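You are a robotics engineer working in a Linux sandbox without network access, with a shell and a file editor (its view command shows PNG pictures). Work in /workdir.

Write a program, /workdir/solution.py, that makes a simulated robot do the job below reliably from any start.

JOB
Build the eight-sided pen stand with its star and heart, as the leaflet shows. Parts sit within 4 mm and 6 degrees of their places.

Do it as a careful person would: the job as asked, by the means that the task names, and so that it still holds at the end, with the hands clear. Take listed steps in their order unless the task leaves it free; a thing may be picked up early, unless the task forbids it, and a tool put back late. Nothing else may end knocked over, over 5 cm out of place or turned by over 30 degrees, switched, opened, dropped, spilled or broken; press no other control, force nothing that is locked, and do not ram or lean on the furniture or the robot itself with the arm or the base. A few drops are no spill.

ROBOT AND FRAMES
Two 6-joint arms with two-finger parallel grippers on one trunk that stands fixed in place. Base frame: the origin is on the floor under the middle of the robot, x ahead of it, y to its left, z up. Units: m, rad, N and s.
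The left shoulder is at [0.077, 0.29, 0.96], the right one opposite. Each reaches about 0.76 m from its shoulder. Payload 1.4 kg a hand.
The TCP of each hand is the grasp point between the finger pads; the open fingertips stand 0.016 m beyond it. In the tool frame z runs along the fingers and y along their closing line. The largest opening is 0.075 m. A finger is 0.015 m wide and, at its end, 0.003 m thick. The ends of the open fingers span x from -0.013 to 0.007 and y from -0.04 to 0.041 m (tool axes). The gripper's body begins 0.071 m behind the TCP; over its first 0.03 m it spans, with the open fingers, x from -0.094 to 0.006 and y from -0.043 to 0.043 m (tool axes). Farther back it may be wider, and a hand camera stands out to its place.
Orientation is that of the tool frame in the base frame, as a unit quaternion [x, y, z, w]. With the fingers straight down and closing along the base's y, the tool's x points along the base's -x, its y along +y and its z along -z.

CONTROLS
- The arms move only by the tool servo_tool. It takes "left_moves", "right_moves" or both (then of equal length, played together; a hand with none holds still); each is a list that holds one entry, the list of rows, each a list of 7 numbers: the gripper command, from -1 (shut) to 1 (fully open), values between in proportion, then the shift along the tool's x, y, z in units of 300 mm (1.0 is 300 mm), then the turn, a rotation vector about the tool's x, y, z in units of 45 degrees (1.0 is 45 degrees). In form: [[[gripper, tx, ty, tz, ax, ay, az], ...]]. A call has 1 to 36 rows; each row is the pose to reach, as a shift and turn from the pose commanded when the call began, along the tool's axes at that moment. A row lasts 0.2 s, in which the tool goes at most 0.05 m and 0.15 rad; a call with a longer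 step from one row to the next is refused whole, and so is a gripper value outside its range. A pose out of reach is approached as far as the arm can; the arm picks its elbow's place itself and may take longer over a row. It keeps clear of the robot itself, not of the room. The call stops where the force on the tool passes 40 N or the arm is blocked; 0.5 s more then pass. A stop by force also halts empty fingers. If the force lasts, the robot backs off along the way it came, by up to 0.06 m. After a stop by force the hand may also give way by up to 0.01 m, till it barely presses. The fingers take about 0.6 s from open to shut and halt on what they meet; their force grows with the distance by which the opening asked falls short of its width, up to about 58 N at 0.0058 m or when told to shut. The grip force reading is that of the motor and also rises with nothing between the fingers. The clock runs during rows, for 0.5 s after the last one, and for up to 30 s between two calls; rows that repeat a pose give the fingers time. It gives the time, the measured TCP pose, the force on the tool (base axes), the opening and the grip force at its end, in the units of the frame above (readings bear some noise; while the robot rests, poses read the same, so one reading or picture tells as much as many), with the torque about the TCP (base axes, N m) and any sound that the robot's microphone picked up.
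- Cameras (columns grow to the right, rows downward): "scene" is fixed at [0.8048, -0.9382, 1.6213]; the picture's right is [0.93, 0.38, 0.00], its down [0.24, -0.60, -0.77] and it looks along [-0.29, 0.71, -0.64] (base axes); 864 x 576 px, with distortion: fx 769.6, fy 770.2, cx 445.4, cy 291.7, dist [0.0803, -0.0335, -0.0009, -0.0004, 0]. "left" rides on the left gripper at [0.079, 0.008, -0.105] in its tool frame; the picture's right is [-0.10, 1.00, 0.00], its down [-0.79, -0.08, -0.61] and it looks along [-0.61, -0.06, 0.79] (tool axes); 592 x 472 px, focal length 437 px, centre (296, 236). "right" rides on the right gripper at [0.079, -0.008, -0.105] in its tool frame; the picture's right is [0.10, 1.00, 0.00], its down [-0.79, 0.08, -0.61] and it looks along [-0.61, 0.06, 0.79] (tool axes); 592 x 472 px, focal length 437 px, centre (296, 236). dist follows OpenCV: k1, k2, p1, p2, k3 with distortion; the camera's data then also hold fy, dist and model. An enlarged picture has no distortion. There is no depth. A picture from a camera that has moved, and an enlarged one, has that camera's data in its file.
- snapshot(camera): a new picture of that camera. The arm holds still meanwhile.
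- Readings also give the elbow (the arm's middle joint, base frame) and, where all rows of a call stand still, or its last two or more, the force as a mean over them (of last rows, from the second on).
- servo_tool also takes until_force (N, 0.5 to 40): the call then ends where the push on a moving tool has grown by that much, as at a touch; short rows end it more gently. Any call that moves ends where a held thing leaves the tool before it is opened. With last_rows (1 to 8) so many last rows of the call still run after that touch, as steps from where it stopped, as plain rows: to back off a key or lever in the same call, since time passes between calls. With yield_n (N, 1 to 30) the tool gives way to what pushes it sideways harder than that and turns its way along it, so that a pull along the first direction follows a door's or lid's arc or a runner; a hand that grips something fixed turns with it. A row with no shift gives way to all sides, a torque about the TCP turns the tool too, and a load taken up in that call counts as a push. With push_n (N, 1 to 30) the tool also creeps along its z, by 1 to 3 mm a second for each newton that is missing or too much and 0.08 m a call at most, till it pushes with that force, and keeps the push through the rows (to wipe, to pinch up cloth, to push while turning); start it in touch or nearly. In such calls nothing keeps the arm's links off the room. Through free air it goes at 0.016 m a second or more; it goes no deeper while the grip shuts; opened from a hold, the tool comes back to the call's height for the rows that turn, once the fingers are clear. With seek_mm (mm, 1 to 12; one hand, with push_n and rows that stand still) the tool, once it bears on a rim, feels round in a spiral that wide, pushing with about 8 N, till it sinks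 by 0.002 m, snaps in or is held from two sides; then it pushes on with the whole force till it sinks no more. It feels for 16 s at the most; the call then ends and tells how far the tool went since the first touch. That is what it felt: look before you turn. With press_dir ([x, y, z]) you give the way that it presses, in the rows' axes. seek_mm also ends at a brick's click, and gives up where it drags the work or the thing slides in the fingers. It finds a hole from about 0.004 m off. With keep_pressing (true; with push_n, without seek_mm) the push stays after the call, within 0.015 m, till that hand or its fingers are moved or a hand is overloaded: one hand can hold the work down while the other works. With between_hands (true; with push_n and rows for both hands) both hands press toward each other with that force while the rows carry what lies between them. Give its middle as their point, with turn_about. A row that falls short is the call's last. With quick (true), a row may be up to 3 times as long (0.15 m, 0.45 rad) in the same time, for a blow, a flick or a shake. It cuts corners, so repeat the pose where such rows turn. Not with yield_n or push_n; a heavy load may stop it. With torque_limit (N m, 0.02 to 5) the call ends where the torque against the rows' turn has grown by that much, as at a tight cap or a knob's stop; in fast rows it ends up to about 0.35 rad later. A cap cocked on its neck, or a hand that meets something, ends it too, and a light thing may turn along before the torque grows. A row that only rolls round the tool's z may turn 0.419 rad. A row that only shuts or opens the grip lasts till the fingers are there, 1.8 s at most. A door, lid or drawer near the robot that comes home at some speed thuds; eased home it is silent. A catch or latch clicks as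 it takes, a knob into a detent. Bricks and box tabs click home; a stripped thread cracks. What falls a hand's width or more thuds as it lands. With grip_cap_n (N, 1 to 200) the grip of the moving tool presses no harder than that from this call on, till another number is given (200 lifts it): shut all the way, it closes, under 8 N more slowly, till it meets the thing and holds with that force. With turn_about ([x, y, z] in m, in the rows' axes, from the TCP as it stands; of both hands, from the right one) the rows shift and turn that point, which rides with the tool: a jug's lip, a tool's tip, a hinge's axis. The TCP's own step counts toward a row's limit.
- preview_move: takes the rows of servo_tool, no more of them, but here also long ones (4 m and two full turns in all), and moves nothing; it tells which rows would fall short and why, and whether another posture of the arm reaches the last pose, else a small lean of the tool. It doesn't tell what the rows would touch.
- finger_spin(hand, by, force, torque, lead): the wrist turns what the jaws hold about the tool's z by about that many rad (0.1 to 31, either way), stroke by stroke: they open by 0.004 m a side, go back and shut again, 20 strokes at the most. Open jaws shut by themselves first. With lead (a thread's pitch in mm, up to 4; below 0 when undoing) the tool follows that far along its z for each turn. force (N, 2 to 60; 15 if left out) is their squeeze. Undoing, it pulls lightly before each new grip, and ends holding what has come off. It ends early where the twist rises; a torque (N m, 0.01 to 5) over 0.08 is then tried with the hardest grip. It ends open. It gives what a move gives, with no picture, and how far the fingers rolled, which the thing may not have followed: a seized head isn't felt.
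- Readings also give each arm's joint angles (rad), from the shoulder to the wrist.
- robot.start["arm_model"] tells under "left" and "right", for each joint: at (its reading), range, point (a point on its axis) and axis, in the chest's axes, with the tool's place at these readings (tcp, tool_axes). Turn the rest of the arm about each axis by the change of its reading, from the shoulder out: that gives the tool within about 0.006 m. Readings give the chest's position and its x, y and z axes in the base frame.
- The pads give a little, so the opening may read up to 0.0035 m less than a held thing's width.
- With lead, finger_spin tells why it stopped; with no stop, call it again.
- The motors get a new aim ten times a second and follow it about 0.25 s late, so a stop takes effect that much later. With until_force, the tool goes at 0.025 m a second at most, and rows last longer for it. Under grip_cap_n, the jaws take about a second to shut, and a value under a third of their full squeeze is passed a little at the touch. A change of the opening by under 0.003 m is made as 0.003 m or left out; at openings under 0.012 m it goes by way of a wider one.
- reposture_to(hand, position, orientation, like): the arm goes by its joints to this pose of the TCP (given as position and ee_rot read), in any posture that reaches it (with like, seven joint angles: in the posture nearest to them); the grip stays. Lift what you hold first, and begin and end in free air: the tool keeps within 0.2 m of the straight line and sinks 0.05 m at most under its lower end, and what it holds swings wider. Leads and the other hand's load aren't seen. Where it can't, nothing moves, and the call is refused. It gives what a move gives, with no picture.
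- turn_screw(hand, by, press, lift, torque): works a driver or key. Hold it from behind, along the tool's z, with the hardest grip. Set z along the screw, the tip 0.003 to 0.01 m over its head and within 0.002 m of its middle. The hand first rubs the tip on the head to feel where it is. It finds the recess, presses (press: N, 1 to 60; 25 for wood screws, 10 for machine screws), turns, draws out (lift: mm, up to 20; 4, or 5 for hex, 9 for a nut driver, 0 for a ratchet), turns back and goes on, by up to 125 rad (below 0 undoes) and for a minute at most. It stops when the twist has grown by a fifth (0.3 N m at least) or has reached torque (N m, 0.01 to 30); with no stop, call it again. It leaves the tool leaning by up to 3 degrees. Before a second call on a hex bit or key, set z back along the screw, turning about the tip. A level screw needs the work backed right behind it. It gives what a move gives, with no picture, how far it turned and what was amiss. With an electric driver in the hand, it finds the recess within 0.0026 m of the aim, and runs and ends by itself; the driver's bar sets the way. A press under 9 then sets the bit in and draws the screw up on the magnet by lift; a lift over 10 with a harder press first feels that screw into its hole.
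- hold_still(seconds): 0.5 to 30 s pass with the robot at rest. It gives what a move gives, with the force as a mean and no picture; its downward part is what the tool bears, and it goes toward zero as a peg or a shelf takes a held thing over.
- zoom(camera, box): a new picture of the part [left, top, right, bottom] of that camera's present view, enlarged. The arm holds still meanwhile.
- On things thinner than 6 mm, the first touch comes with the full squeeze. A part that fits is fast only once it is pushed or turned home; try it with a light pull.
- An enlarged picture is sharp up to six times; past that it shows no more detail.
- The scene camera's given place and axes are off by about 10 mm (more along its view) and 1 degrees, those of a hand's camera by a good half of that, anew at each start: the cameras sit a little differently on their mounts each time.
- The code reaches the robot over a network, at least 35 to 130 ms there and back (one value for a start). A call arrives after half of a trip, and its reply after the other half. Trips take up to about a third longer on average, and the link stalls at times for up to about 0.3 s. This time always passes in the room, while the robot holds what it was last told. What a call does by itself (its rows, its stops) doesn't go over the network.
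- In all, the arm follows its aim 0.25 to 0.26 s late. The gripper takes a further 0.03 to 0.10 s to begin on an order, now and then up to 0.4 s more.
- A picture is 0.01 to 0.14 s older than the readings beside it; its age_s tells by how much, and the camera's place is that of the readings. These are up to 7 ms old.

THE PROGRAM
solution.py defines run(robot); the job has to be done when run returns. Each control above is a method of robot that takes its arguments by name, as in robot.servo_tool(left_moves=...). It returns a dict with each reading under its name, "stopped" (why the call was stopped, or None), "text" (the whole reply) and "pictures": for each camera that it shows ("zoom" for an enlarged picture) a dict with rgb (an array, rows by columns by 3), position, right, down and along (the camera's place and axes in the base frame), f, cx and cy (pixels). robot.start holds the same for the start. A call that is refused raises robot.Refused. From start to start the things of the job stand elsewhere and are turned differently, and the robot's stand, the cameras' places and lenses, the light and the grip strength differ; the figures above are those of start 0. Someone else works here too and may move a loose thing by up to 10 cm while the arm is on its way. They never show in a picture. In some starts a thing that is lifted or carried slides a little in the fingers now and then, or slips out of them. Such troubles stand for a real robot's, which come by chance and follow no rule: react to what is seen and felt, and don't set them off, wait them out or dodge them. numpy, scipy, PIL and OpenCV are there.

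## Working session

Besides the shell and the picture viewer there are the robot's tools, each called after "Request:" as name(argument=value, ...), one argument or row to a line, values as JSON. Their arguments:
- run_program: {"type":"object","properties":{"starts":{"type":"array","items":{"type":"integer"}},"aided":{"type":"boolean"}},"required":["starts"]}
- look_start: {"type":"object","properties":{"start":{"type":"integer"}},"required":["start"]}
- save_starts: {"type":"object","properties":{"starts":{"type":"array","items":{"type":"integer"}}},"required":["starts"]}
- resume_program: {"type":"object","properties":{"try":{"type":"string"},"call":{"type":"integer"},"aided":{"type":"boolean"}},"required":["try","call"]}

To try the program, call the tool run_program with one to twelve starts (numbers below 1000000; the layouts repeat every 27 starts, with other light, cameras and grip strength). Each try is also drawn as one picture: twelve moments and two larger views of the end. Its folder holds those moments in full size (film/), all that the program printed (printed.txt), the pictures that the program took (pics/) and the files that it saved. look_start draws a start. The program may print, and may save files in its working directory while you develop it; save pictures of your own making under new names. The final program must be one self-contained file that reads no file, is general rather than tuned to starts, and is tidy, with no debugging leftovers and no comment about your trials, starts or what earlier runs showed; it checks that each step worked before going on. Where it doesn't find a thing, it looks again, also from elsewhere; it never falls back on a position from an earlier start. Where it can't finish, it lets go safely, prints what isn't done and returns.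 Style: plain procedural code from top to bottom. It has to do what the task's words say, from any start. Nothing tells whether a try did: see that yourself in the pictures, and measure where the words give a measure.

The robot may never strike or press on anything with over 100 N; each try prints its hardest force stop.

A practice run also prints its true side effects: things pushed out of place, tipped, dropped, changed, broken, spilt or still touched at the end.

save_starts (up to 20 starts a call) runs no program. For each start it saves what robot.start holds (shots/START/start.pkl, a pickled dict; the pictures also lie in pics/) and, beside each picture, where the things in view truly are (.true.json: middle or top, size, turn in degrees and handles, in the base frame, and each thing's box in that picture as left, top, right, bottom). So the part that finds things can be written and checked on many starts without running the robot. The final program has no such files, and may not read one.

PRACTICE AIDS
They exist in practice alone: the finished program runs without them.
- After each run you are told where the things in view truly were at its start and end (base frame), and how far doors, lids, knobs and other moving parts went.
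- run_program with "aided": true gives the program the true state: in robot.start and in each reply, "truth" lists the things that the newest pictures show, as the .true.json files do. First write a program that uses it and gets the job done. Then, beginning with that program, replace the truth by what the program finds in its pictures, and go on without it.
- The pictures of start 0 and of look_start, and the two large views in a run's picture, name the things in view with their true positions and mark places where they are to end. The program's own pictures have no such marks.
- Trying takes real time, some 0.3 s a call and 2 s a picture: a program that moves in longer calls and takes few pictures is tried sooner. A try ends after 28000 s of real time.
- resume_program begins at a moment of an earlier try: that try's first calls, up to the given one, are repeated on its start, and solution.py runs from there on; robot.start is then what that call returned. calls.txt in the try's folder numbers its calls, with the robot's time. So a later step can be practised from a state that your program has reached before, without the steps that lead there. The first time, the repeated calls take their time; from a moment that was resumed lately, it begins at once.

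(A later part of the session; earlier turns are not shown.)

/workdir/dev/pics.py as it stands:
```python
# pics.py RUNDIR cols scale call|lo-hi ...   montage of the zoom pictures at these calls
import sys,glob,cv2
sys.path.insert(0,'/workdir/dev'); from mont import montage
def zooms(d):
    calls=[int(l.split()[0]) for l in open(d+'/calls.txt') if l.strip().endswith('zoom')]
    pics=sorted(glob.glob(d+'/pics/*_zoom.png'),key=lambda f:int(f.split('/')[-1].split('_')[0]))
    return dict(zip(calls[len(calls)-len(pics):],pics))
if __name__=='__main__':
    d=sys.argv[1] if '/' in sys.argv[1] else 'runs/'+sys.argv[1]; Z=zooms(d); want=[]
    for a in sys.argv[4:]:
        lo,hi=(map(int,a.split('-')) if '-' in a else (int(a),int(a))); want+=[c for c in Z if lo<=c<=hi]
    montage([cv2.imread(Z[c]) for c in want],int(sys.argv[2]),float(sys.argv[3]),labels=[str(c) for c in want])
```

```bash
cd /workdir; cmp solution.py final_v5.py; head -95 runs/073_start344/log.txt | cut -c1-190
```

```text
#0 ===== 0 find the parts 0s
#4   refit holder True 0.95 (-11.8 -0.3 -9.8 | -0.2 0.0 -0.0)
#4   find holder True
#7   refit liner True 0.99 (0.4 0.6 -0.0 | 0.0 0.0 -7.8)
#7   find liner True
#9   refit base True 0.84 (0.5 -1.0 -0.0 | 0.0 0.0 2.2)
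#9   find base True
#11   refit rim True 0.92 (-0.1 0.5 -0.0 | -0.0 -0.0 -1.5)
#11   find rim True
#14   sight True 0.88
#16   sight True 0.87
#18   sight True 0.88
#20   sight True 0.89
#22   sight True 0.89
#25   sight True 0.90
#27   sight True 0.81
#29   sight True 0.86
#31   sight True 0.83
#33   sight True 0.90
#34 TRUTH 
#34 ===== 1 bring the base into reach 63s
#35   refit base True 0.85 (0.0 0.0 -0.0 | 0.0 0.0 0.0)
#36   refit liner True 0.99 (-0.1 0.0 -0.0 | 0.0 0.0 -7.3)
#37   refit base True 0.85 (-0.0 -0.0 -0.0 | 0.0 0.0 0.0)
#38   refit liner True 0.99 (0.1 0.2 -0.0 | 0.0 0.0 -8.1)
#39   refit rim True 0.93 (0.0 -0.0 -0.0 | -0.0 -0.0 0.0)
#39 ASIDE rim
#40   refit rim True 0.93 (0.0 0.0 -0.0 | -0.0 -0.0 0.0)
#45   refit rim True 0.64 (-0.0 0.2 -0.0 | -0.0 -0.0 -0.2)
#47   pinch rim  tilt 45 off 12 width 0.0125 (0.3 0.5 0.6 | 0.0 -0.2 -0.1)
#55   refit rim True 0.85 (-0.3 -4.0 -0.0 | -0.0 -0.0 0.7)
#56   refit base True 0.84 (0.0 -0.0 -0.0 | 0.0 0.0 -0.0)
#57   refit liner True 0.99 (-0.2 -0.1 -0.0 | 0.0 -0.0 3.2)
#58   refit rim True 0.84 (-0.0 0.0 -0.0 | -0.0 -0.0 0.0)
#58 SLIDE base 26
#63   refit base True 0.84 (0.0 0.0 -0.0 | 0.0 0.0 0.0)
#65   pinch base  tilt 35 off 0 width 0.0464 (0.2 0.3 -0.6 | -0.2 -0.3 0.2)
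#68   slid (-0.0 0.0 0.0 | -0.0 0.0 -0.0)
#70   refit base True 0.93 (-9.6 -1.7 -0.0 | 0.0 0.0 -1.6)
#70 TRUTH 
#70 ===== 2 put on the liner 120s
#71   refit liner True 0.99 (-0.0 0.0 -0.0 | 0.0 -0.0 5.6)
#72   refit base True 0.93 (0.0 -0.0 -0.0 | 0.0 0.0 -0.0)
#73   refit liner True 0.99 (0.4 0.0 -0.0 | 0.0 0.0 4.3)
#74   refit liner True 1.00 (-0.1 -0.0 -0.0 | 0.0 0.0 3.6)
#79   refit liner True 0.91 (-0.3 -0.0 -0.0 | 0.0 -0.0 0.5)
#82   pinch liner  tilt 70 off 0 width 0.0549 (9.8 -0.8 -1.4 | -0.1 1.6 0.1)
#86   measure  [87.5 70.9 92.2] change (6.5 1.0 0.4 | 0.3 0.2 0.0) err [ 1.   0.2 -0.9] at (5.4 -0.6 40.0 | 0.6 0.8 -0.0)
#90   measure  [89.6 77.9 86.3] change (-0.9 2.5 0.6 | 0.0 -0.2 0.0) err [ 0.5 -0.4 -0.4] at (-2.1 2.6 18.5 | -0.2 0.3 0.0)
#90     offset [-2.1  2.6 18.5] F [-1.1  0.1 -0.5]
#94   measure  [87.9 76.  90. ] change (0.7 -1.5 -0.0 | -0.1 0.0 -0.0) err [ 0.4  0.2 -1.1] at (1.1 -2.3 21.8 | -0.1 -0.2 -0.2)
#94     offset [ 1.1 -2.3 21.8] F [-0.6 -0.7 -1.3]
#98   measure  [88.8 76.8 88.1] change (0.1 0.8 -0.1 | 0.0 0.0 0.0) err [ 1.   0.4 -1.2] at (0.3 1.2 21.7 | -0.0 -0.2 -0.1)
#98     offset [ 0.3  1.2 21.7] F [ 1.3  0.3 -1.7]
#99     offset [ 1.7 -0.2  7. ] F [-0.7 -0.1  2.3]
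#99     offset [ 1.7 -0.2  7. ] F [-0.7 -0.1  2.3]
#102   measure  [90.  78.6 87.1] change (-3.0 -0.4 0.9 | -1.5 3.3 -0.0) err [ 0.8 -0.4 -0.3] at (0.9 0.7 6.6 | -0.7 2.0 0.2)
#102     offset [0.9 0.7 6.6] F [-1.1 -0.7  3.1]
#107   measure  [88.1 76.  83.5] change (0.8 -1.6 -0.7 | 0.3 -0.6 0.0) err [ 0.  -0.3 -1.1] at (1.3 -1.3 18.8 | 0.2 -0.4 -0.6)
#107     offset [ 1.3 -1.3 18.8] F [0.2 0.1 0.9]
#108     offset [2.3 1.4 7.8] F [-2.4 -2.   3.4]
#108     offset [2.3 1.4 7.8] F [-2.4 -2.   3.4]
#111   measure  [93.7 76.8 85. ] change (-3.5 -2.3 0.4 | -2.2 4.7 -0.0) err [-0.4 -0.7 -0.5] at (1.2 0.9 6.5 | -1.4 3.5 0.3)
#111     offset [1.2 0.9 6.5] F [-1.4 -1.6  2.6]
#115   measure  [89.  78.6 84.7] change (-0.9 1.3 -1.0 | -0.0 0.1 0.0) err [-0.1 -0.3 -0.7] at (-1.7 1.0 19.2 | -0.1 0.1 -0.0)
#115     offset [-1.7  1.  19.2] F [-1.2 -1.  -0.3]
#116     offset [1.9 2.  9.2] F [-3.3 -2.7  4.4]
#116     offset [1.9 2.  9.2] F [-3.3 -2.7  4.4]
#119   measure  [92.4 75.7 86. ] change (-4.0 -0.9 0.6 | -2.1 4.6 -0.0) err [-0.  -1.  -0.9] at (0.8 0.7 6.0 | -1.4 3.4 0.2)
#119     offset [0.8 0.7 6. ] F [-2.3 -1.2  1.2]
#124   measure  [91.5 74.1 84.9] change (-0.0 -1.2 -0.8 | -0.1 0.2 0.0) err [-0.2 -0.2 -1.2] at (0.4 -2.4 18.7 | -0.1 0.4 0.1)
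#124     offset [ 0.4 -2.4 18.7] F [-1.5 -2.   0.8]
#125     offset [1.4 2.3 8.5] F [-1.6 -1.2  2. ]
#125     offset [1.4 2.3 8.5] F [-1.6 -1.2  2. ]
#126 STOP stopped in row 6 (right hand): the arm was blocked (hand on something outside); the commanded pose is now the measured one
#126 TROUBLE the right arm was stopped: stopped in row 6 (right hand): the arm was blocked (hand on something outside); the commanded pose is now the measured one
#126 REGROUP
#129   refit base True 0.94 (-0.1 0.0 -0.0 | 0.0 0.0 0.1)
#132   measure  [91.  77.7 86.3] change (-0.5 -1.1 0.3 | -0.6 1.2 -0.0) err [-0.4 -0.4 -1.1] at (-2.1 -1.7 40.9 | -0.8 1.3 0.1)
#136   measure  [91.9 76.3 83.8] change (-0.1 0.4 -0.7 | 0.0 -0.1 0.0) err [ 0.3 -1.3 -0.8] at (-0.1 -0.1 20.1 | 0.0 0.0 0.3)
#136     offset [-0.1 -0.1 20.1] F [-0.6 -0.6 -0.2]
#137     offset [ 3.2  1.9 11.1] F [-1.8 -2.3  3.1]
#138     offset [ 3.3  0.5 12.6] F [1. 0. 0.]
#142   measure  [91.1 75.  83.5] change (-0.4 1.4 0.4 | -0.0 0.1 0.0) err [-0.  -0.3 -1.1] at (-1.5 2.0 20.8 | -0.1 0.4 0.2)
#142     offset [-1.5  2.  20.8] F [-1.   0.5  0.9]
#143     offset [ 1.5  1.1 10.8] F [-2.2 -0.1  5.1]
#144     offset [ 2.7  1.9 12.4] F [0.3 0.1 0.3]
#149   measure  [92.  74.6 83.5] change (0.4 -1.6 -0.6 | -0.0 -0.1 -0.0) err [ 0.4 -0.7 -1. ] at (-0.8 -2.4 16.9 | -0.0 0.1 -0.1)
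#149     offset [-0.8 -2.4 16.9] F [ 0.7 -0.1 -1.1]
#152   measure  [92.2 78.7 84.7] change (0.4 -0.7 0.5 | -0.1 0.1 0.0) err [-0.  -1.  -0.4] at (-0.7 0.0 20.5 | -0.2 0.3 0.2)
#152     offset [-0.7  0.  20.5] F [ 0.4 -0.2  0.2]
#153     offset [ 3.   0.8 12.3] F [-2.3 -1.5  4.7]
#154     offset [ 3.4 -0.8 12.6] F [-1.5 -1.3  2.4]
#159   measure  [90.8 77.2 83.3] change (-0.0 -0.1 -0.1 | 0.0 -0.0 0.0) err [-0.6 -1.1 -1.3] at (-1.2 0.1 19.6 | 0.1 0.2 -0.1)
#159     offset [-1.2  0.1 19.6] F [-0.8 -0.1  0. ]
```

```bash
cd /workdir && head -110 runs/073_start346/log.txt | cut -c1-190
```

```text
#0 ===== 0 find the parts 0s
#4   refit holder True 0.96 (-11.5 7.7 -13.1 | 0.2 0.0 1.7)
#4   find holder True
#7   refit liner True 1.00 (0.2 1.1 -0.0 | 0.0 0.0 -12.0)
#7   find liner True
#9   refit base True 0.92 (-0.3 0.4 -0.0 | 0.0 -0.0 2.0)
#9   find base True
#11   refit rim True 0.98 (0.1 0.4 -0.0 | -0.0 0.0 8.6)
#11   find rim True
#14   sight True 0.91
#16   sight True 0.92
#18   sight True 0.91
#20   sight True 0.90
#22   sight True 0.89
#24   sight True 0.91
#27   sight True 0.84
#29   sight True 0.87
#31   sight True 0.90
#33   sight True 0.87
#35   sight True 0.90
#36 TRUTH 
#36 ===== 1 bring the base into reach 63s
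#37   refit base True 0.92 (-0.0 -0.0 -0.0 | 0.0 -0.0 -0.0)
#38   refit liner True 1.00 (-0.1 0.0 -0.0 | 0.0 0.0 12.8)
#39   refit base True 0.92 (-0.0 0.0 -0.0 | 0.0 -0.0 0.0)
#40   refit liner True 1.00 (-0.1 0.2 -0.0 | 0.0 -0.0 6.3)
#41   refit rim True 0.95 (0.0 0.0 -0.0 | -0.0 0.0 0.0)
#41 ASIDE rim
#42   refit rim True 0.96 (-0.0 -0.0 -0.0 | -0.0 0.0 0.0)
#47   refit rim True 0.92 (0.0 0.0 0.0 | -0.0 0.0 0.1)
#49   pinch rim  tilt 45 off 11 width 0.0123 (1.7 0.8 -0.6 | -0.0 -0.0 0.0)
#57   refit rim True 0.98 (4.3 -5.8 -0.0 | -0.0 -0.0 1.5)
#58   refit base True 0.92 (0.0 -0.0 -0.0 | 0.0 -0.0 0.0)
#59   refit liner True 1.00 (0.2 -0.2 -0.0 | 0.0 0.0 -8.4)
#60   refit rim True 0.97 (-0.0 0.0 -0.0 | -0.0 -0.0 -0.0)
#60 SLIDE base 16
#64   refit base True 0.88 (-0.0 -0.0 -0.0 | 0.0 -0.0 -0.1)
#67   pinch base  tilt 50 off 45 width 0.0462 (-5.6 -2.9 -0.4 | 0.4 -0.8 -1.0)
#68 STOP stopped in row 8 (right hand): the held thing left the tool; the commanded pose is now the measured one
#68   slid (-23.0 -41.9 -0.0 | 0.0 -0.0 55.1)
#68 TROUBLE the right arm was stopped: stopped in row 8 (right hand): the held thing left the tool; the commanded pose is now the measured one
#68 REGROUP
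#73   refit base True 0.92 (4.7 -1.1 -0.0 | 0.0 -0.0 -9.4)
#74   refit liner True 1.00 (-0.1 0.1 -0.0 | 0.0 -0.0 -4.5)
#75   refit base True 0.93 (-0.0 0.0 -0.0 | 0.0 -0.0 -0.0)
#76   refit liner True 1.00 (0.0 -0.2 -0.0 | 0.0 0.0 -2.3)
#77   refit rim True 0.98 (-0.0 -0.0 -0.0 | -0.0 -0.0 -0.0)
#77 SLIDE base 17
#79 STOP stopped in row 23 (right hand): the arm was blocked; the commanded pose is now the measured one
#79   pinch base STUCK tilt 45 off 45 width 0.0745 (-19.8 4.5 -23.6 | -1.3 1.9 1.8)
#79   slid (-14.6 -50.7 -0.0 | 0.0 -0.0 56.8)
#79 TROUBLE the right arm was stopped: stopped in row 23 (right hand): the arm was blocked; the commanded pose is now the measured one
#79 REGROUP
#82   refit base True 0.93 (0.0 -0.0 -0.0 | 0.0 -0.0 0.0)
#83   refit liner True 1.00 (-0.1 0.1 -0.0 | 0.0 0.0 3.1)
#84   refit base True 0.93 (-0.0 0.0 -0.0 | 0.0 -0.0 0.0)
#85   refit liner True 1.00 (-0.0 0.1 -0.0 | 0.0 -0.0 -2.0)
#86   refit rim True 0.98 (0.0 -0.0 -0.0 | -0.0 -0.0 -0.0)
#86 SLIDE base 17
#91   refit base True 0.91 (0.0 -0.0 -0.0 | 0.0 -0.0 -0.0)
#94   pinch base STUCK tilt 45 off 45 width 0.0707 (-5.1 -4.4 -2.5 | 0.5 0.1 -0.7)
#94   slid (-14.6 -50.7 -0.0 | 0.0 -0.0 56.8)
#94 TROUBLE the right hand missed the base part
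#94 REGROUP
#98   refit base True 0.93 (3.5 1.4 -0.0 | 0.0 -0.0 0.3)
#99   refit liner True 1.00 (0.2 -0.2 -0.0 | 0.0 0.0 -13.3)
#100   refit base True 0.93 (-0.0 -0.0 0.0 | 0.0 -0.0 -0.0)
#101   refit liner True 1.00 (0.0 0.0 -0.0 | 0.0 0.0 -8.7)
#102   refit rim True 0.98 (0.0 0.0 -0.0 | -0.0 -0.0 0.0)
#102 SLIDE base 16
#107   refit base True 0.90 (-0.0 -0.0 -0.0 | 0.0 -0.0 -0.0)
#110   pinch base  tilt 60 off 45 width 0.0465 (-3.0 -3.0 0.0 | 0.4 -0.4 -0.5)
#113   slid (-0.0 0.0 -0.0 | 0.0 0.0 -0.0)
#115   refit base True 0.88 (-10.7 -6.0 -0.0 | 0.0 0.0 10.1)
#116   refit liner True 1.00 (-0.3 0.1 -0.0 | 0.0 -0.0 -6.8)
#117   refit rim True 0.98 (-0.0 -0.0 -0.0 | -0.0 -0.0 -0.0)
#117 SLIDE base 5
#122   refit base True 0.89 (-0.0 -0.0 -0.0 | 0.0 -0.0 0.0)
#124   pinch base  tilt 35 off 0 width 0.047 (-3.2 0.2 -1.3 | -0.4 -0.3 -0.2)
#127   slid (0.0 -0.0 0.0 | 0.0 0.0 0.0)
#129   refit base True 0.95 (-8.8 -0.2 0.0 | 0.0 -0.0 5.6)
#129 TRUTH 
#129 ===== 2 put on the liner 196s
#130   refit liner True 1.00 (0.3 -0.1 -0.0 | -0.0 0.0 -12.3)
#131   refit base True 0.94 (0.0 -0.0 0.0 | 0.0 -0.0 0.0)
#132   refit liner True 1.00 (-0.1 -0.1 -0.0 | -0.0 0.0 12.5)
#133   refit liner True 1.00 (-0.1 -0.0 -0.0 | 0.0 0.0 -0.1)
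#138   refit liner True 0.99 (-0.2 0.1 -0.0 | 0.0 0.0 -0.2)
#140   pinch liner  tilt 50 off 0 width 0.0558 (3.2 -0.0 2.7 | 0.0 0.2 0.1)
#144   measure  [88.  84.8 92.6] change (9.2 2.4 4.0 | -0.1 0.3 0.1) err [ 0.3  0.1 -0.6] at (6.6 -1.4 39.3 | -0.5 0.4 0.5)
#148   measure  [92.2 77.3 98.4] change (-1.4 0.8 0.4 | 0.1 -0.0 0.0) err [ 0.1 -0.2 -0.8] at (-1.7 -1.3 17.1 | -0.4 -0.1 0.0)
#148     offset [-1.7 -1.3 17.1] F [-1.3 -1.1 -0.7]
#149     offset [-0.  -1.3  3.4] F [-0.8 -0.4  1.2]
#149     offset [-0.  -1.3  3.4] F [-0.8 -0.4  1.2]
#152   measure  [90.2 77.1 93.2] change (-0.9 0.3 -0.3 | -0.1 0.2 0.0) err [ 0.7 -0.5 -0.6] at (0.4 0.2 0.3 | -0.1 -0.1 -0.1)
#152     offset [0.4 0.2 0.3] F [-1.1 -0.5  3.6]
#154   measure  [90.5 81.6 93.2] change (-0.0 0.0 -0.0 | -0.0 0.0 0.0) err [ 0.7 -0.5 -0.7] at (0.4 0.2 0.2 | -0.1 -0.0 -0.1)
#154     offset [0.4 0.2 0.2] F [-1.1 -0.5  3.6]
#158   confirm liner [91.6 78.4 96.5] (0.4 0.5 0.1 | 0.5 0.2 0.4) err [ 0.9 -0.5 -0.8]
#159 TRUTH cali r1 a-59 z30 t0
#159 ===== 3 set stave 1 238s
#160   refit base True 0.93 (-0.0 -0.0 0.0 | 0.0 -0.0 0.0)
#161   refit holder True 0.98 (0.0 -0.0 0.0 | -0.0 0.0 -0.0)
#166   refit holder True 0.97 (0.0 -0.0 0.0 | -0.0 0.0 0.0)
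#168   pinch stave 1  tilt 45 off -5 width 0.003 (2.0 0.2 -0.0 | -0.3 0.4 0.0)
#173   measure  [93.   6.5 94.9] change (-2.7 -0.6 -2.5 | -0.1 0.3 -0.2) err [ 0.2 -0.2  0.3] at (-7.8 22.3 10.8 | -4.4 6.2 -0.2)
#177   measure  [93.6  2.6 84.9] change (0.2 0.5 0.2 | 0.0 -0.2 -0.0) err [-0.   0.3 -1.6] at (-4.5 0.2 4.8 | -4.4 5.3 -0.0)
#177     offset [-4.5  0.2  4.8] F [ 1.5 -0.2 -0.6]
#177     offset [-4.5  0.2  4.8] F [ 1.5 -0.2 -0.6]
#178     offset [-2.  -0.5 -3. ] F [ 3.6 -1.9  0.4]
```

```bash
cd /workdir && grep -n "=====" runs/073_start346/log.txt; awk '/===== 4/,/TROUBLE/' runs/073_start346/log.txt | cut -c1-150 | grep -v "^#[0-9]* *offset.*XX" | uniq | head -90
```

```text
1:#0 ===== 0 find the parts 0s
22:#36 ===== 1 bring the base into reach 63s
83:#129 ===== 2 put on the liner 196s
101:#159 ===== 3 set stave 1 238s
123:#186 ===== 4 set stave 2 281s
170:#234 ===== 5 set stave 3 354s
#186 ===== 4 set stave 2 281s
#187   refit base True 0.90 (-0.0 -0.0 -0.0 | 0.0 -0.0 0.0)
#188   refit holder True 0.97 (-0.1 0.1 -0.0 | -0.0 0.0 0.0)
#193   refit holder True 0.97 (0.0 -0.0 -0.0 | -0.0 0.0 -0.0)
#195   pinch stave 2  tilt 50 off -11 width 0.003 (0.6 1.0 1.1 | -0.1 0.0 0.2)
#200     restart 0.42 -> 0.95 (-16.6 3.5 -25.5 | -0.4 6.1 -0.8)
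#200   measure  [90.5  2.3 95. ] change (-6.4 -1.7 -27.5 | -0.2 -0.4 -0.8) err [ -1.6   2.5 -24.3] at (-13.1 -21.8 -11.4 | 4.3 5.1 -0.8)
#204   measure  [92.2  4.2 78. ] change (-0.4 0.3 -0.3 | -0.0 -0.1 -0.1) err [ -2.1   2.8 -25.3] at (-5.4 0.5 5.8 | 4.5 5.5 0.1)
#204     offset [-5.4  0.5  5.8] F [ 0.8 -1.   1.1]
#205     offset [-4.   0.7 -5.1] F [ 1.1 -1.7  0.8]
#206     offset [ -2.    2.  -20.2] F [ 3.8 -3.9 -0.1]
#208   measure  [89.5  0.  93.2] change (0.0 1.3 0.3 | 0.0 0.2 -0.0) err [ -2.9   4.  -24.9] at (-2.0 3.3 -19.9 | 0.3 0.7 -0.2)
#208     offset [-2.   3.3 -3.9] F [ 3.8 -3.9 -0.1]
#208     offset [ -2.    3.3 -19.9] F [ 3.8 -3.9 -0.1]
#214   measure  [91.4  4.  86.9] change (-2.2 -0.2 0.3 | 0.0 0.0 -0.0) err [ -3.9   4.2 -23.5] at (-6.1 0.1 5.9 | 4.6 5.6 -0.1)
#214     offset [-6.1  0.1  5.9] F [ 4.5 -4.9 -0.1]
#217   measure  [92.   4.  91.4] change (-0.0 0.3 -0.4 | -0.0 -0.0 -0.1) err [ -3.2   4.6 -24.2] at (-4.7 1.8 4.1 | 4.5 5.4 0.0)
#217     offset [-4.7  1.8  4.1] F [ 1.6 -3.4 -0.4]
#220   measure  [92.4  5.2 82.1] change (1.3 2.2 0.2 | 0.0 -0.2 -0.1) err [ -3.7   3.9 -26.1] at (-2.5 1.3 12.1 | 4.5 4.9 -0.2)
#220     offset [-2.5  1.3 12.1] F [-5.1  5.4 -3.5]
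#221     offset [-1.3  0.2 -3.8] F [ 3.3 -2.8  1.2]
#222     offset [ -1.7   0.7 -19.8] F [ 2.5 -3.7 -0.9]
#224   measure  [89.2  0.  92. ] change (-1.3 -0.1 0.1 | -0.0 0.4 -0.0) err [ -5.5   6.4 -24.7] at (-3.0 0.6 -19.6 | 0.2 0.6 -0.0)
#224     offset [-3.   0.6 -3.6] F [ 2.5 -3.7 -0.9]
#227   measure  [89.3  0.  94.6] change (-0.3 -0.1 0.0 | 0.0 -0.0 -0.0) err [ -4.8   5.9 -24.4] at (-1.6 1.3 -19.3 | 0.1 0.3 0.0)
#227     offset [-1.6  1.3 -3.3] F [ 2.7 -3.5  0. ]
#230   measure  [92.1  0.  94.8] change (0.1 0.4 0.0 | 0.0 0.0 -0.0) err [ -5.7   6.5 -23.5] at (1.4 -0.1 -15.5 | -0.1 -0.2 -0.0)
#230     offset [ 1.4 -0.1  0.5] F [ 2.8 -2.8 -1.7]
#234   confirm stave 2 [89.   0.  85.2] (0.4 0.5 0.2 | -0.7 -0.5 0.1) err [ -6.9   7.6 -16.8]
#234 TRUTH cali r1 a-59 z30 t0, plst r32 a-90 z14 t0, plst r39 a100 z30 t0
#234 ===== 5 set stave 3 354s
#235   refit base True 0.87 (-0.0 -0.0 -0.0 | 0.0 -0.0 0.0)
#238   refit rim True 0.98 (-0.0 0.0 -0.0 | -0.0 -0.0 0.0)
#238 SLIDE stave 2 23
#243   refit base True 0.88 (0.0 0.0 0.0 | 0.0 -0.0 0.0)
#245   pinch stave 2  tilt 45 off 38 width 0.0185 (-0.3 -0.9 0.4 | 0.1 -0.2 -0.1)
#247   refit base True 0.54 (0.3 -9.0 0.0 | -0.0 0.0 5.6)
#250   slid (0.3 -9.0 0.0 | -0.0 0.0 5.6)
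#253   refit base True 0.52 (-0.0 -0.0 -0.0 | -0.0 0.0 0.1)
#254   refit holder True 0.94 (-0.2 0.1 -0.0 | -0.0 0.0 0.0)
#258   refit holder True 0.94 (0.0 -0.0 -0.0 | -0.0 0.0 -0.0)
#260   pinch stave 4  tilt 45 off 0 width 0.003 (3.4 -0.3 1.3 | -0.1 0.4 0.0)
#265   measure  [63.6 14.8 86.2] change (-2.1 0.5 -2.0 | -0.0 0.3 -0.2) err [ 0.2 21.6 16. ] at (-7.0 23.4 15.7 | -4.4 5.8 -0.1)
#269   measure  [65.3 14.  92. ] change (-0.1 -0.1 -0.2 | -0.0 0.1 -0.0) err [5.8 2.5 6.5] at (-1.4 3.9 7.2 | -4.0 4.9 0.2)
#269     offset [-1.4  3.9  7.2] F [ 6.9 -4.1  0.2]
#272   measure  [65.8 14.2 92.7] change (0.7 0.3 0.0 | 0.0 -0.2 -0.0) err [1.9 2.2 3.6] at (-6.1 3.3 4.7 | -4.2 5.4 -0.0)
#272     offset [-6.1  3.3  4.7] F [-1.2  0.5 -0.5]
#275   measure  [64.6 14.5 90. ] change (-0.5 0.1 0.1 | 0.0 0.0 -0.0) err [ 3.7  1.4 13.9] at (-2.8 3.1 14.8 | -4.3 4.8 -0.1)
#275     offset [-2.8  3.1 14.8] F [-4.8  2.8 -1.1]
#276     offset [-1.1  3.  -1.3] F [0.6 1.7 2.2]
#277     offset [ 3.3  3.4 -1.4] F [-6.1  5.   0.1]
#278     offset [ 6.6  3.7 -0.4] F [ 4.  -1.5  1.6]
#283   measure  [64.4 13.2 87.2] change (-0.5 0.3 0.2 | -0.0 0.2 -0.0) err [4.2 2.4 6.8] at (-3.5 3.5 7.6 | -4.4 5.4 -0.1)
#283     offset [-3.5  3.5  7.6] F [0.9 0.7 1.6]
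#286   measure  [65.3 13.5 87.5] change (-0.5 -0.0 0.1 | -0.0 0.2 -0.0) err [5.5 2.7 6.5] at (-1.9 4.0 7.2 | -4.2 5.1 0.2)
#286     offset [-1.9  4.   7.2] F [ 6.4 -2.7  0.2]
#289   measure  [64.9 12.9 87.8] change (-0.1 0.2 0.0 | -0.0 0.1 -0.0) err [5.5 2.4 6.3] at (-1.7 3.7 7.0 | -4.1 4.8 0.2)
#289     offset [-1.7  3.7  7. ] F [ 6.1 -1.7  0.2]
#290     offset [-2.   3.3 -1.1] F [-6.5  4.4  0.2]
#291     offset [ 6.1  4.1 -0.3] F [-4.9  3.2  1. ]
#292     offset [6.5 4.4 0.1] F [ 4.8 -1.7  2.8]
#297   measure  [64.3 14.6 91.7] change (0.5 0.1 -0.1 | 0.0 -0.2 -0.0) err [5.6 1.9 7.4] at (-1.4 3.2 8.1 | -4.2 4.8 -0.1)
#297     offset [-1.4  3.2  8.1] F [ 3.1 -1.5  1.3]
#300   measure  [64.9 14.  86.7] change (0.4 -0.0 -0.3 | 0.0 -0.1 -0.0) err [4.7 1.9 6.3] at (-2.7 3.1 7.1 | -4.2 5.0 0.1)
#300     offset [-2.7  3.1  7.1] F [ 1.4  0.  -1.7]
#303   measure  [65.2 12.8 95.2] change (-0.2 0.1 -0.0 | -0.0 0.1 -0.0) err [2.7 2.1 5.4] at (-5.1 3.3 6.4 | -4.1 5.4 0.3)
#303     offset [-5.1  3.3  6.4] F [-0.2  0.9 -2.4]
#304     offset [-3.4  3.3 -1.5] F [-2.7  3.9  1.7]
#305     offset [ 3.3  4.2 -0.5] F [-5.7  4.6  0.2]
#306     offset [ 5.9  4.4 -0.3] F [ 5.  -1.6  2.8]
#311   measure  [64.  14.5 88.9] change (-0.5 0.0 0.2 | -0.0 0.0 -0.0) err [4.5 3.1 6.7] at (-3.9 3.8 7.5 | -4.4 5.2 -0.1)
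#311     offset [-3.9  3.8  7.5] F [0.7 1.3 1.2]
#314   measure  [65.  14.9 87.2] change (-0.2 0.0 -0.0 | -0.0 0.0 -0.0) err [5.1 3.4 6.3] at (-3.3 4.2 7.0 | -4.3 5.1 0.4)
#314     offset [-3.3  4.2  7. ] F [ 0.8 -0.3  1.2]
#317   measure  [65.  13.2 92.5] change (0.0 0.1 -0.2 | 0.0 0.1 -0.0) err [ 6.4  2.7 11.3] at (-1.3 3.8 11.8 | -4.3 4.8 0.5)
#317     offset [-1.3  3.8 11.8] F [ 1.1  0.6 -0.2]
#318     offset [ 0.3  3.4 -1.1] F [ 1.4 -1.1  3.7]
#319     offset [ 7.8  4.4 -1.2] F [-1.8  2.4  1.9]
#320     offset [ 8.   4.5 -0.4] F [ 5.8 -2.5  2.3]
#325   measure  [64.6 13.6 91.7] change (-0.5 -0.1 0.0 | -0.0 0.1 -0.0) err [6.  2.9 6.8] at (-2.3 3.6 7.4 | -4.3 5.1 -0.0)
#325     offset [-2.3  3.6  7.4] F [1.7 0.1 1.1]
#328   measure  [65.  14.  91.5] change (-0.1 0.2 0.0 | -0.0 0.1 -0.0) err [5.7 3.3 5.8] at (-2.7 4.1 6.4 | -4.1 5.1 0.2)
#328     offset [-2.7  4.1  6.4] F [ 3.8 -1.3  0.5]
#331   measure  [65.7 13.  91.5] change (0.7 0.1 -0.3 | 0.0 -0.1 -0.0) err [5.3 3.1 5.4] at (-3.0 3.8 6.0 | -4.2 5.0 0.0)
#331     offset [-3.   3.8  6. ] F [-3.1  2.1 -1.8]
#332     offset [-0.5  3.8 -1.8] F [-1.5  2.   3.1]
#333     offset [ 3.2  4.1 -1.7] F [-5.1  4.6 -0.4]
#334     offset [ 6.7  4.4 -0.6] F [ 5.3 -3.   3.2]
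#339   measure  [64.1 15.4 87.5] change (-0.4 0.1 0.1 | -0.0 0.1 -0.0) err [5.4 2.6 7.2] at (-2.8 3.7 7.9 | -3.9 5.0 0.3)
#339     offset [-2.8  3.7  7.9] F [0.1 0.4 1. ]
```

View /workdir/runs/073_start344/film.png

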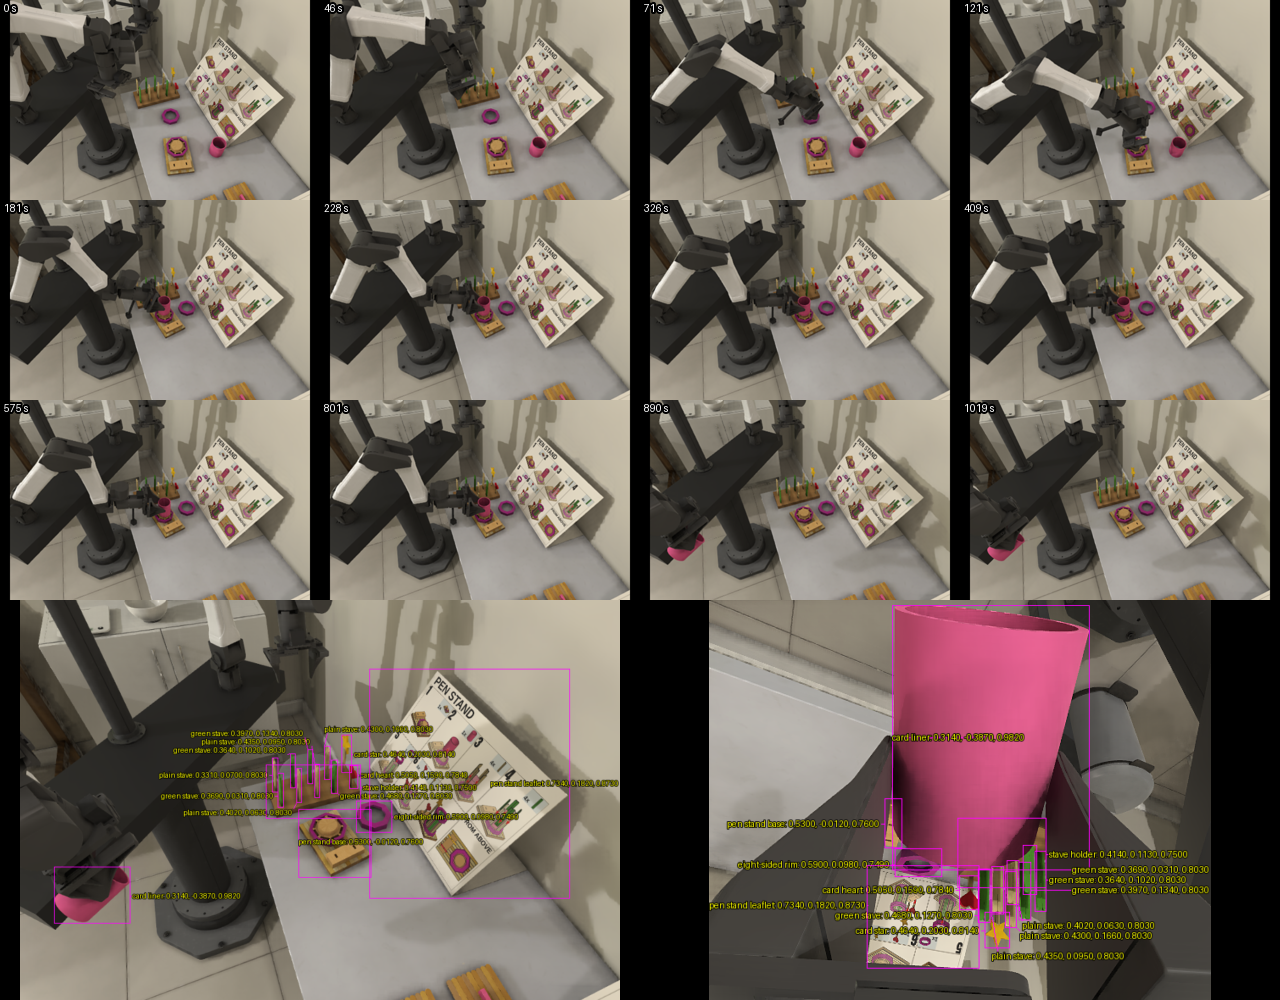

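```bash
cd /workdir && cat src/c_vision.py | sed -n 60,270p; python3 dev/pics.py 073_start346 4 0.5 172-173 176-177 199-200 264-265
```

```text
            enter, leave = np.where(slope < 0, reach, 0).max(1), np.where(slope > 0, reach, 9).min(1)
            hit = (enter < leave) & (enter < depth[near])
            depth[near[hit]], colour[near[hit]], owner[near[hit]] = enter[hit], solid["colour"], number
    return depth, colour, owner


def outline_of(view, things, others):
    """Visible edge points of the things at which two colours meet, with those colours."""
    points = np.vstack([carry(frame, solid["points"]) for kind, frame in things for solid in SHAPES[kind]])
    ways = np.vstack([solid["ways"] @ frame[:3, :3].T for kind, frame in things for solid in SHAPES[kind]])
    pixels = project(view, points)
    keep = within(view, pixels, 2) & (classes_at(view, pixels) != DARK)
    points, ways, pixels = points[keep], ways[keep], pixels[keep]
    normals = unit(project(view, points + 1e-4 * ways) - pixels)[:, ::-1] * [1, -1]
    distance = np.linalg.norm(points - view["camera"][:3, 3], axis=1)
    step = normals * (0.06 * MM * view["f"] / distance)[:, None]
    depth, colour, _ = (x.reshape(2, -1) for x in trace(view, np.r_[pixels - step, pixels + step], things + others))
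    keep = (colour[0] != colour[1]) & (np.abs(depth.min(0) - distance) < 4.5 * MM)
    return points[keep], normals[keep], colour[0, keep], colour[1, keep]


def find_edges(view, outline, reach):
    """Looks across each edge point for the change between its two colours. Gives offsets and weights."""
    points, normals, before, after = outline
    step = max(0.5, reach / 20)
    gap = max(2, round(2 / step))
    count = int(reach / step) + 3 * gap
    offsets = np.arange(-count, count + 1) * step
    spots = (project(view, points)[:, None] + offsets[None, :, None] * normals[:, None]).astype(np.float32)
    seen = classes_at(view, spots)
    first, second = SHOWS_AS[before[:, None], seen], SHOWS_AS[after[:, None], seen]
    lit = seen != DARK
    first, second = (np.where((before == OTHER)[:, None], np.maximum(first, 0.6 * lit * (second == 0)), first),
                     np.where((after == OTHER)[:, None], np.maximum(second, 0.6 * lit * (first == 0)), second))
    fits = (np.roll(first, gap, 1) + np.roll(first, 2 * gap, 1)) * (np.roll(second, -gap, 1) + np.roll(second, -2 * gap, 1)) / 4
    colours = cv2.remap(view["rgb"], spots[..., 0], spots[..., 1], cv2.INTER_LINEAR, borderMode=cv2.BORDER_REPLICATE)
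    slope = np.linalg.norm(np.roll(colours, -2, 1) - np.roll(colours, 2, 1), axis=2)
    peak = (slope >= np.roll(slope, 1, 1)) & (slope > np.roll(slope, -1, 1)) & (np.abs(offsets) <= reach)
    score = peak * fits * np.minimum(slope / 0.15, 1) * np.sqrt(slope) * np.exp(-0.7 * (offsets / reach) ** 2)
    rows, best = np.arange(len(points)), np.clip(score.argmax(1), 1, len(offsets) - 2)
    a, b, c = slope[rows, best - 1], slope[rows, best], slope[rows, best + 1]
    found = offsets[best] + step * np.clip(0.5 * (a - c) / np.minimum(a - 2 * b + c, -1e-6), -1, 1)
    return found, (score[rows, best] > 0) * fits[rows, best] * np.minimum(b / 0.1, 1)


def fit(views, things, others, reaches, spread, pivot=None):
    """Moves the things as one body till their edges match the views.

    Reaches are the search widths of the rounds, in m; spread is how far the pivot, or else the first thing, may be off
    (three shifts, three turns, in its own axes). Gives the motion and the share of edge points that match.
    """
    origin, change = things[0][1] if pivot is None else pivot, np.zeros(6)
    shares = []
    for reach in reaches:
        here = origin @ pose(change[:3], rot(change[3:]))
        slopes, errors, weights, widths = [np.zeros((0, 6))], [[]], [[]], [[]]
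        for view in views:
            outline = outline_of(view, moved(here @ inv(origin), things), others)
            points, normals = outline[:2]
            if len(points) < 4:
                continue
            pixels = project(view, points)
            scale = view["f"] / np.linalg.norm(points - view["camera"][:3, 3], axis=1).mean()
            found, weight = find_edges(view, outline, max(reach * scale, 1.5))
            nudges = [origin @ pose(x[:3], rot(x[3:])) @ inv(here) for x in change + 1e-5 * np.eye(6)]
            slopes.append(np.array([((project(view, carry(nudge, points)) - pixels) * normals).sum(1)
                                    for nudge in nudges]).T / (1e-5 * scale))
            errors.append(found / scale)
            weights.append(weight)
            widths.append(np.full(len(points), max(reach / 4, 0.4 / scale)))
        slopes, errors, weights, widths = (np.concatenate(x) for x in (slopes, errors, weights, widths))
        if (weights > 0).sum() < 8:
            return np.eye(4), 0.0
        step, stiffness = np.zeros(6), 1 / np.square(spread)
        for softness in (4, 2, 1, 1, 1, 1):
            trust = weights / (1 + ((errors - slopes @ step) / (softness * widths)) ** 2) ** 2 / (3 * widths) ** 2
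            step = np.linalg.solve(slopes.T * trust @ slopes + np.diag(stiffness), slopes.T @ (trust * errors) - stiffness * change)
        change += step
        shares.append(np.mean((weights > 0.1) & (np.abs(errors - slopes @ step) < 2.5 * widths)))
    return origin @ pose(change[:3], rot(change[3:])) @ inv(origin), max(shares[-3:])


def agreement(views, things, others):
    """How many edge points of the things match the views, less half of those that don't."""
    matches = [find_edges(view, outline, max(MM * view["f"] / distance_to(view, things), 1.5))[1] > 0.1
               for view in views for outline in [outline_of(view, things, others)] if len(outline[0])]
    return sum(match.sum() - 0.5 * (~match).sum() for match in matches)


def best_fit(views, things, others, doubt, spread, pivot):
    """As fit; where the doubt is wide and the match poor, it is tried from places round about as well."""
    best = fit(views, things, others, reaches_for(2.5 * doubt), spread, pivot)
    if doubt < 4 * MM or best[1] > 0.9:
        return best
    to_beat = 1.15 * agreement(views, moved(best[0], things), others) + 12
    for offset in NEIGHBOURS:
        step = pose(things[0][1][:3, :3] @ offset)
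        motion, share = fit(views, moved(step, things), others, reaches_for(0.02), np.maximum(spread, WIDE), step @ pivot)
        merit = agreement(views, moved(motion @ step, things), others)
        if merit > to_beat:
            best, to_beat = (motion @ step, share), merit
    return best


def gain(view, points, things, instead):
    """How much better, on average, some things explain the colours at these points than others would instead."""
    pixels = project(view, points)
    first, second = (SHOWS_AS[trace(view, pixels, guess)[1], classes_at(view, pixels)] for guess in (things, instead))
    return np.mean((first - second) * within(view, pixels))


def points_of(things, every=5):
    return np.vstack([carry(frame, solid["points"][::every]) for kind, frame in things for solid in SHAPES[kind]])


def middle_of(kind):
    return points_of([(kind, np.eye(4))], 1)[:, 2].max() / 2


def slide(view, things, others, reach):
    """The shift in pixels, up to reach, that lays the things' colours best over the picture, and its merit."""
    corners = project(view, points_of(things))
    low, high = np.maximum(corners.min(0), -reach), np.minimum(corners.max(0), view["size"] + reach)
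    if (high - low).min() < 4:
        return np.zeros(2), 0.0
    cell = max(1.5, np.sqrt(np.prod(high - low)) / 70)
    low, high = low - 3 * cell, high + 3 * cell
    grid = np.stack(np.meshgrid(np.arange(low[0], high[0], cell), np.arange(low[1], high[1], cell)), -1)
    _, colour, owner = (x.reshape(grid.shape[:2]) for x in trace(view, grid.reshape(-1, 2), things + others))
    own = (owner >= 0) & (owner < len(things))
    count = int(reach / cell) + 1
    wide = np.stack(np.meshgrid(*(low[i] + cell * np.arange(-count, grid.shape[1 - i] + count) for i in (0, 1))), -1)
    seen, valid = classes_at(view, wide), within(view, wide)
    score, full = np.zeros((2 * count + 1, 2 * count + 1), np.float32), 1e-6
    for wanted in np.unique(colour[own]):
        mask = own & (colour == wanted)
        unlike = (cv2.dilate(mask.astype(np.uint8), np.ones((7, 7))) > 0) & (SHOWS_AS[colour] @ SHOWS_AS[wanted] < 0.9)
        template = (mask - 0.6 * unlike * min(1, mask.sum() / max(unlike.sum(), 1))) / np.sqrt(mask.sum() + 30)
        shown = np.where(valid & (seen != DARK), SHOWS_AS[wanted, seen], 0.3)
        score += cv2.matchTemplate(shown.astype(np.float32), template.astype(np.float32), cv2.TM_CCORR)
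        full += template[mask].sum()
    offsets = np.stack(np.meshgrid(*[np.arange(-count, count + 1) * cell] * 2), -1)
    best = np.unravel_index((score - 0.05 * full * np.square(offsets / reach).sum(-1)).argmax(), score.shape)
    return offsets[best], score[best] / full


def distance_to(view, things):
    return np.linalg.norm(np.mean([frame[:3, 3] for _, frame in things], 0) - view["camera"][:3, 3])


def reaches_for(doubt):
    return [r * MM for r in (12, 8, 6, 4, 3, 2, 1.2, 0.8) if r * MM <= max(doubt / 2.5, 3 * MM)]


def on_level(view, pixel, height):
    ray, eye = rays_of(view, np.array([pixel]))[0], view["camera"][:3, 3]
    return eye + ray * (height - eye[2]) / min(ray[2], -0.05)


def moved(motion, things):
    return [(kind, motion @ frame) for kind, frame in things]


def slide_level(view, things, others, doubt):
    """The level shift, up to doubt (m), that lays the things best over the picture, and its merit."""
    offset, merit = slide(view, things, others, doubt * view["f"] / distance_to(view, things))
    middle = things[0][1][:3, 3]
    return pose(on_level(view, project(view, middle) + offset, middle[2]) - middle), merit


def aim_camera(view, things, others, doubt):
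    """Corrects the view's camera, which may be off by doubt (m, at the things), so that the things match."""
    if doubt > 4 * MM:
        x, y = slide(view, things, others, doubt * view["f"] / distance_to(view, things))[0] / view["f"]
        view["camera"] = view["camera"] @ turn(y, -x, 0)
    motion, share = fit([view], things, others, reaches_for(doubt), [doubt] * 3 + [min(doubt / 0.3, 4 * DEG)] * 3)
    view["camera"] = inv(motion) @ view["camera"]
    return share


def patches_of(view, colour, span, others):
    """The pixels round which a colour, as far as the other things don't explain it, is densest over a span (m)."""
    shown = SHOWS_AS[colour, view["classes"]]
    rows, columns = np.nonzero(shown)
    _, expected, owner = trace(view, np.c_[columns, rows], others)
    shown[rows, columns] *= (owner < 0) | ((expected == WOOD) & (SHOWS_AS[WOOD, view["classes"][rows, columns]] < 1))
    blur = span * view["f"] / 6
    density = cv2.GaussianBlur(shown, (0, 0), blur)
    while density.max() > 0.1:
        pixel = np.unravel_index(density.argmax(), density.shape)[::-1]
        cv2.circle(density, [int(x) for x in pixel], int(4 * blur), 0, -1)
        yield pixel


def search(view, things, others, colour, period):
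    """Tries things that rest on a level at every patch of a colour. Gives the motions, the likeliest first."""
    own = np.vstack([carry(frame, solid["points"]) for kind, frame in things for solid in SHAPES[kind]
                     if solid["colour"] == colour])
    middle, span = own.mean(0), np.ptp(own, axis=0)[:2].max()
    tries = []
    for pixel in patches_of(view, colour, min(span, 0.09), others):
        spot = on_level(view, pixel, middle[2])
        if spot[0] < 0.2 or np.hypot(*spot[:2]) > 0.9:
            continue
        turns = []
        for angle in np.arange(0, period, min(15 * DEG, 0.03 / span)):
            motion = pose(spot) @ turn(z=angle) @ pose(-middle)
            step, merit = slide_level(view, moved(motion, things), others, max(0.4 * span, 0.05))
            turns.append((merit, step @ motion))
        tries.append(max(turns, key=lambda entry: entry[0]))
    return [motion for merit, motion in sorted(tries, key=lambda entry: -entry[0]) if merit > 0.3]
```

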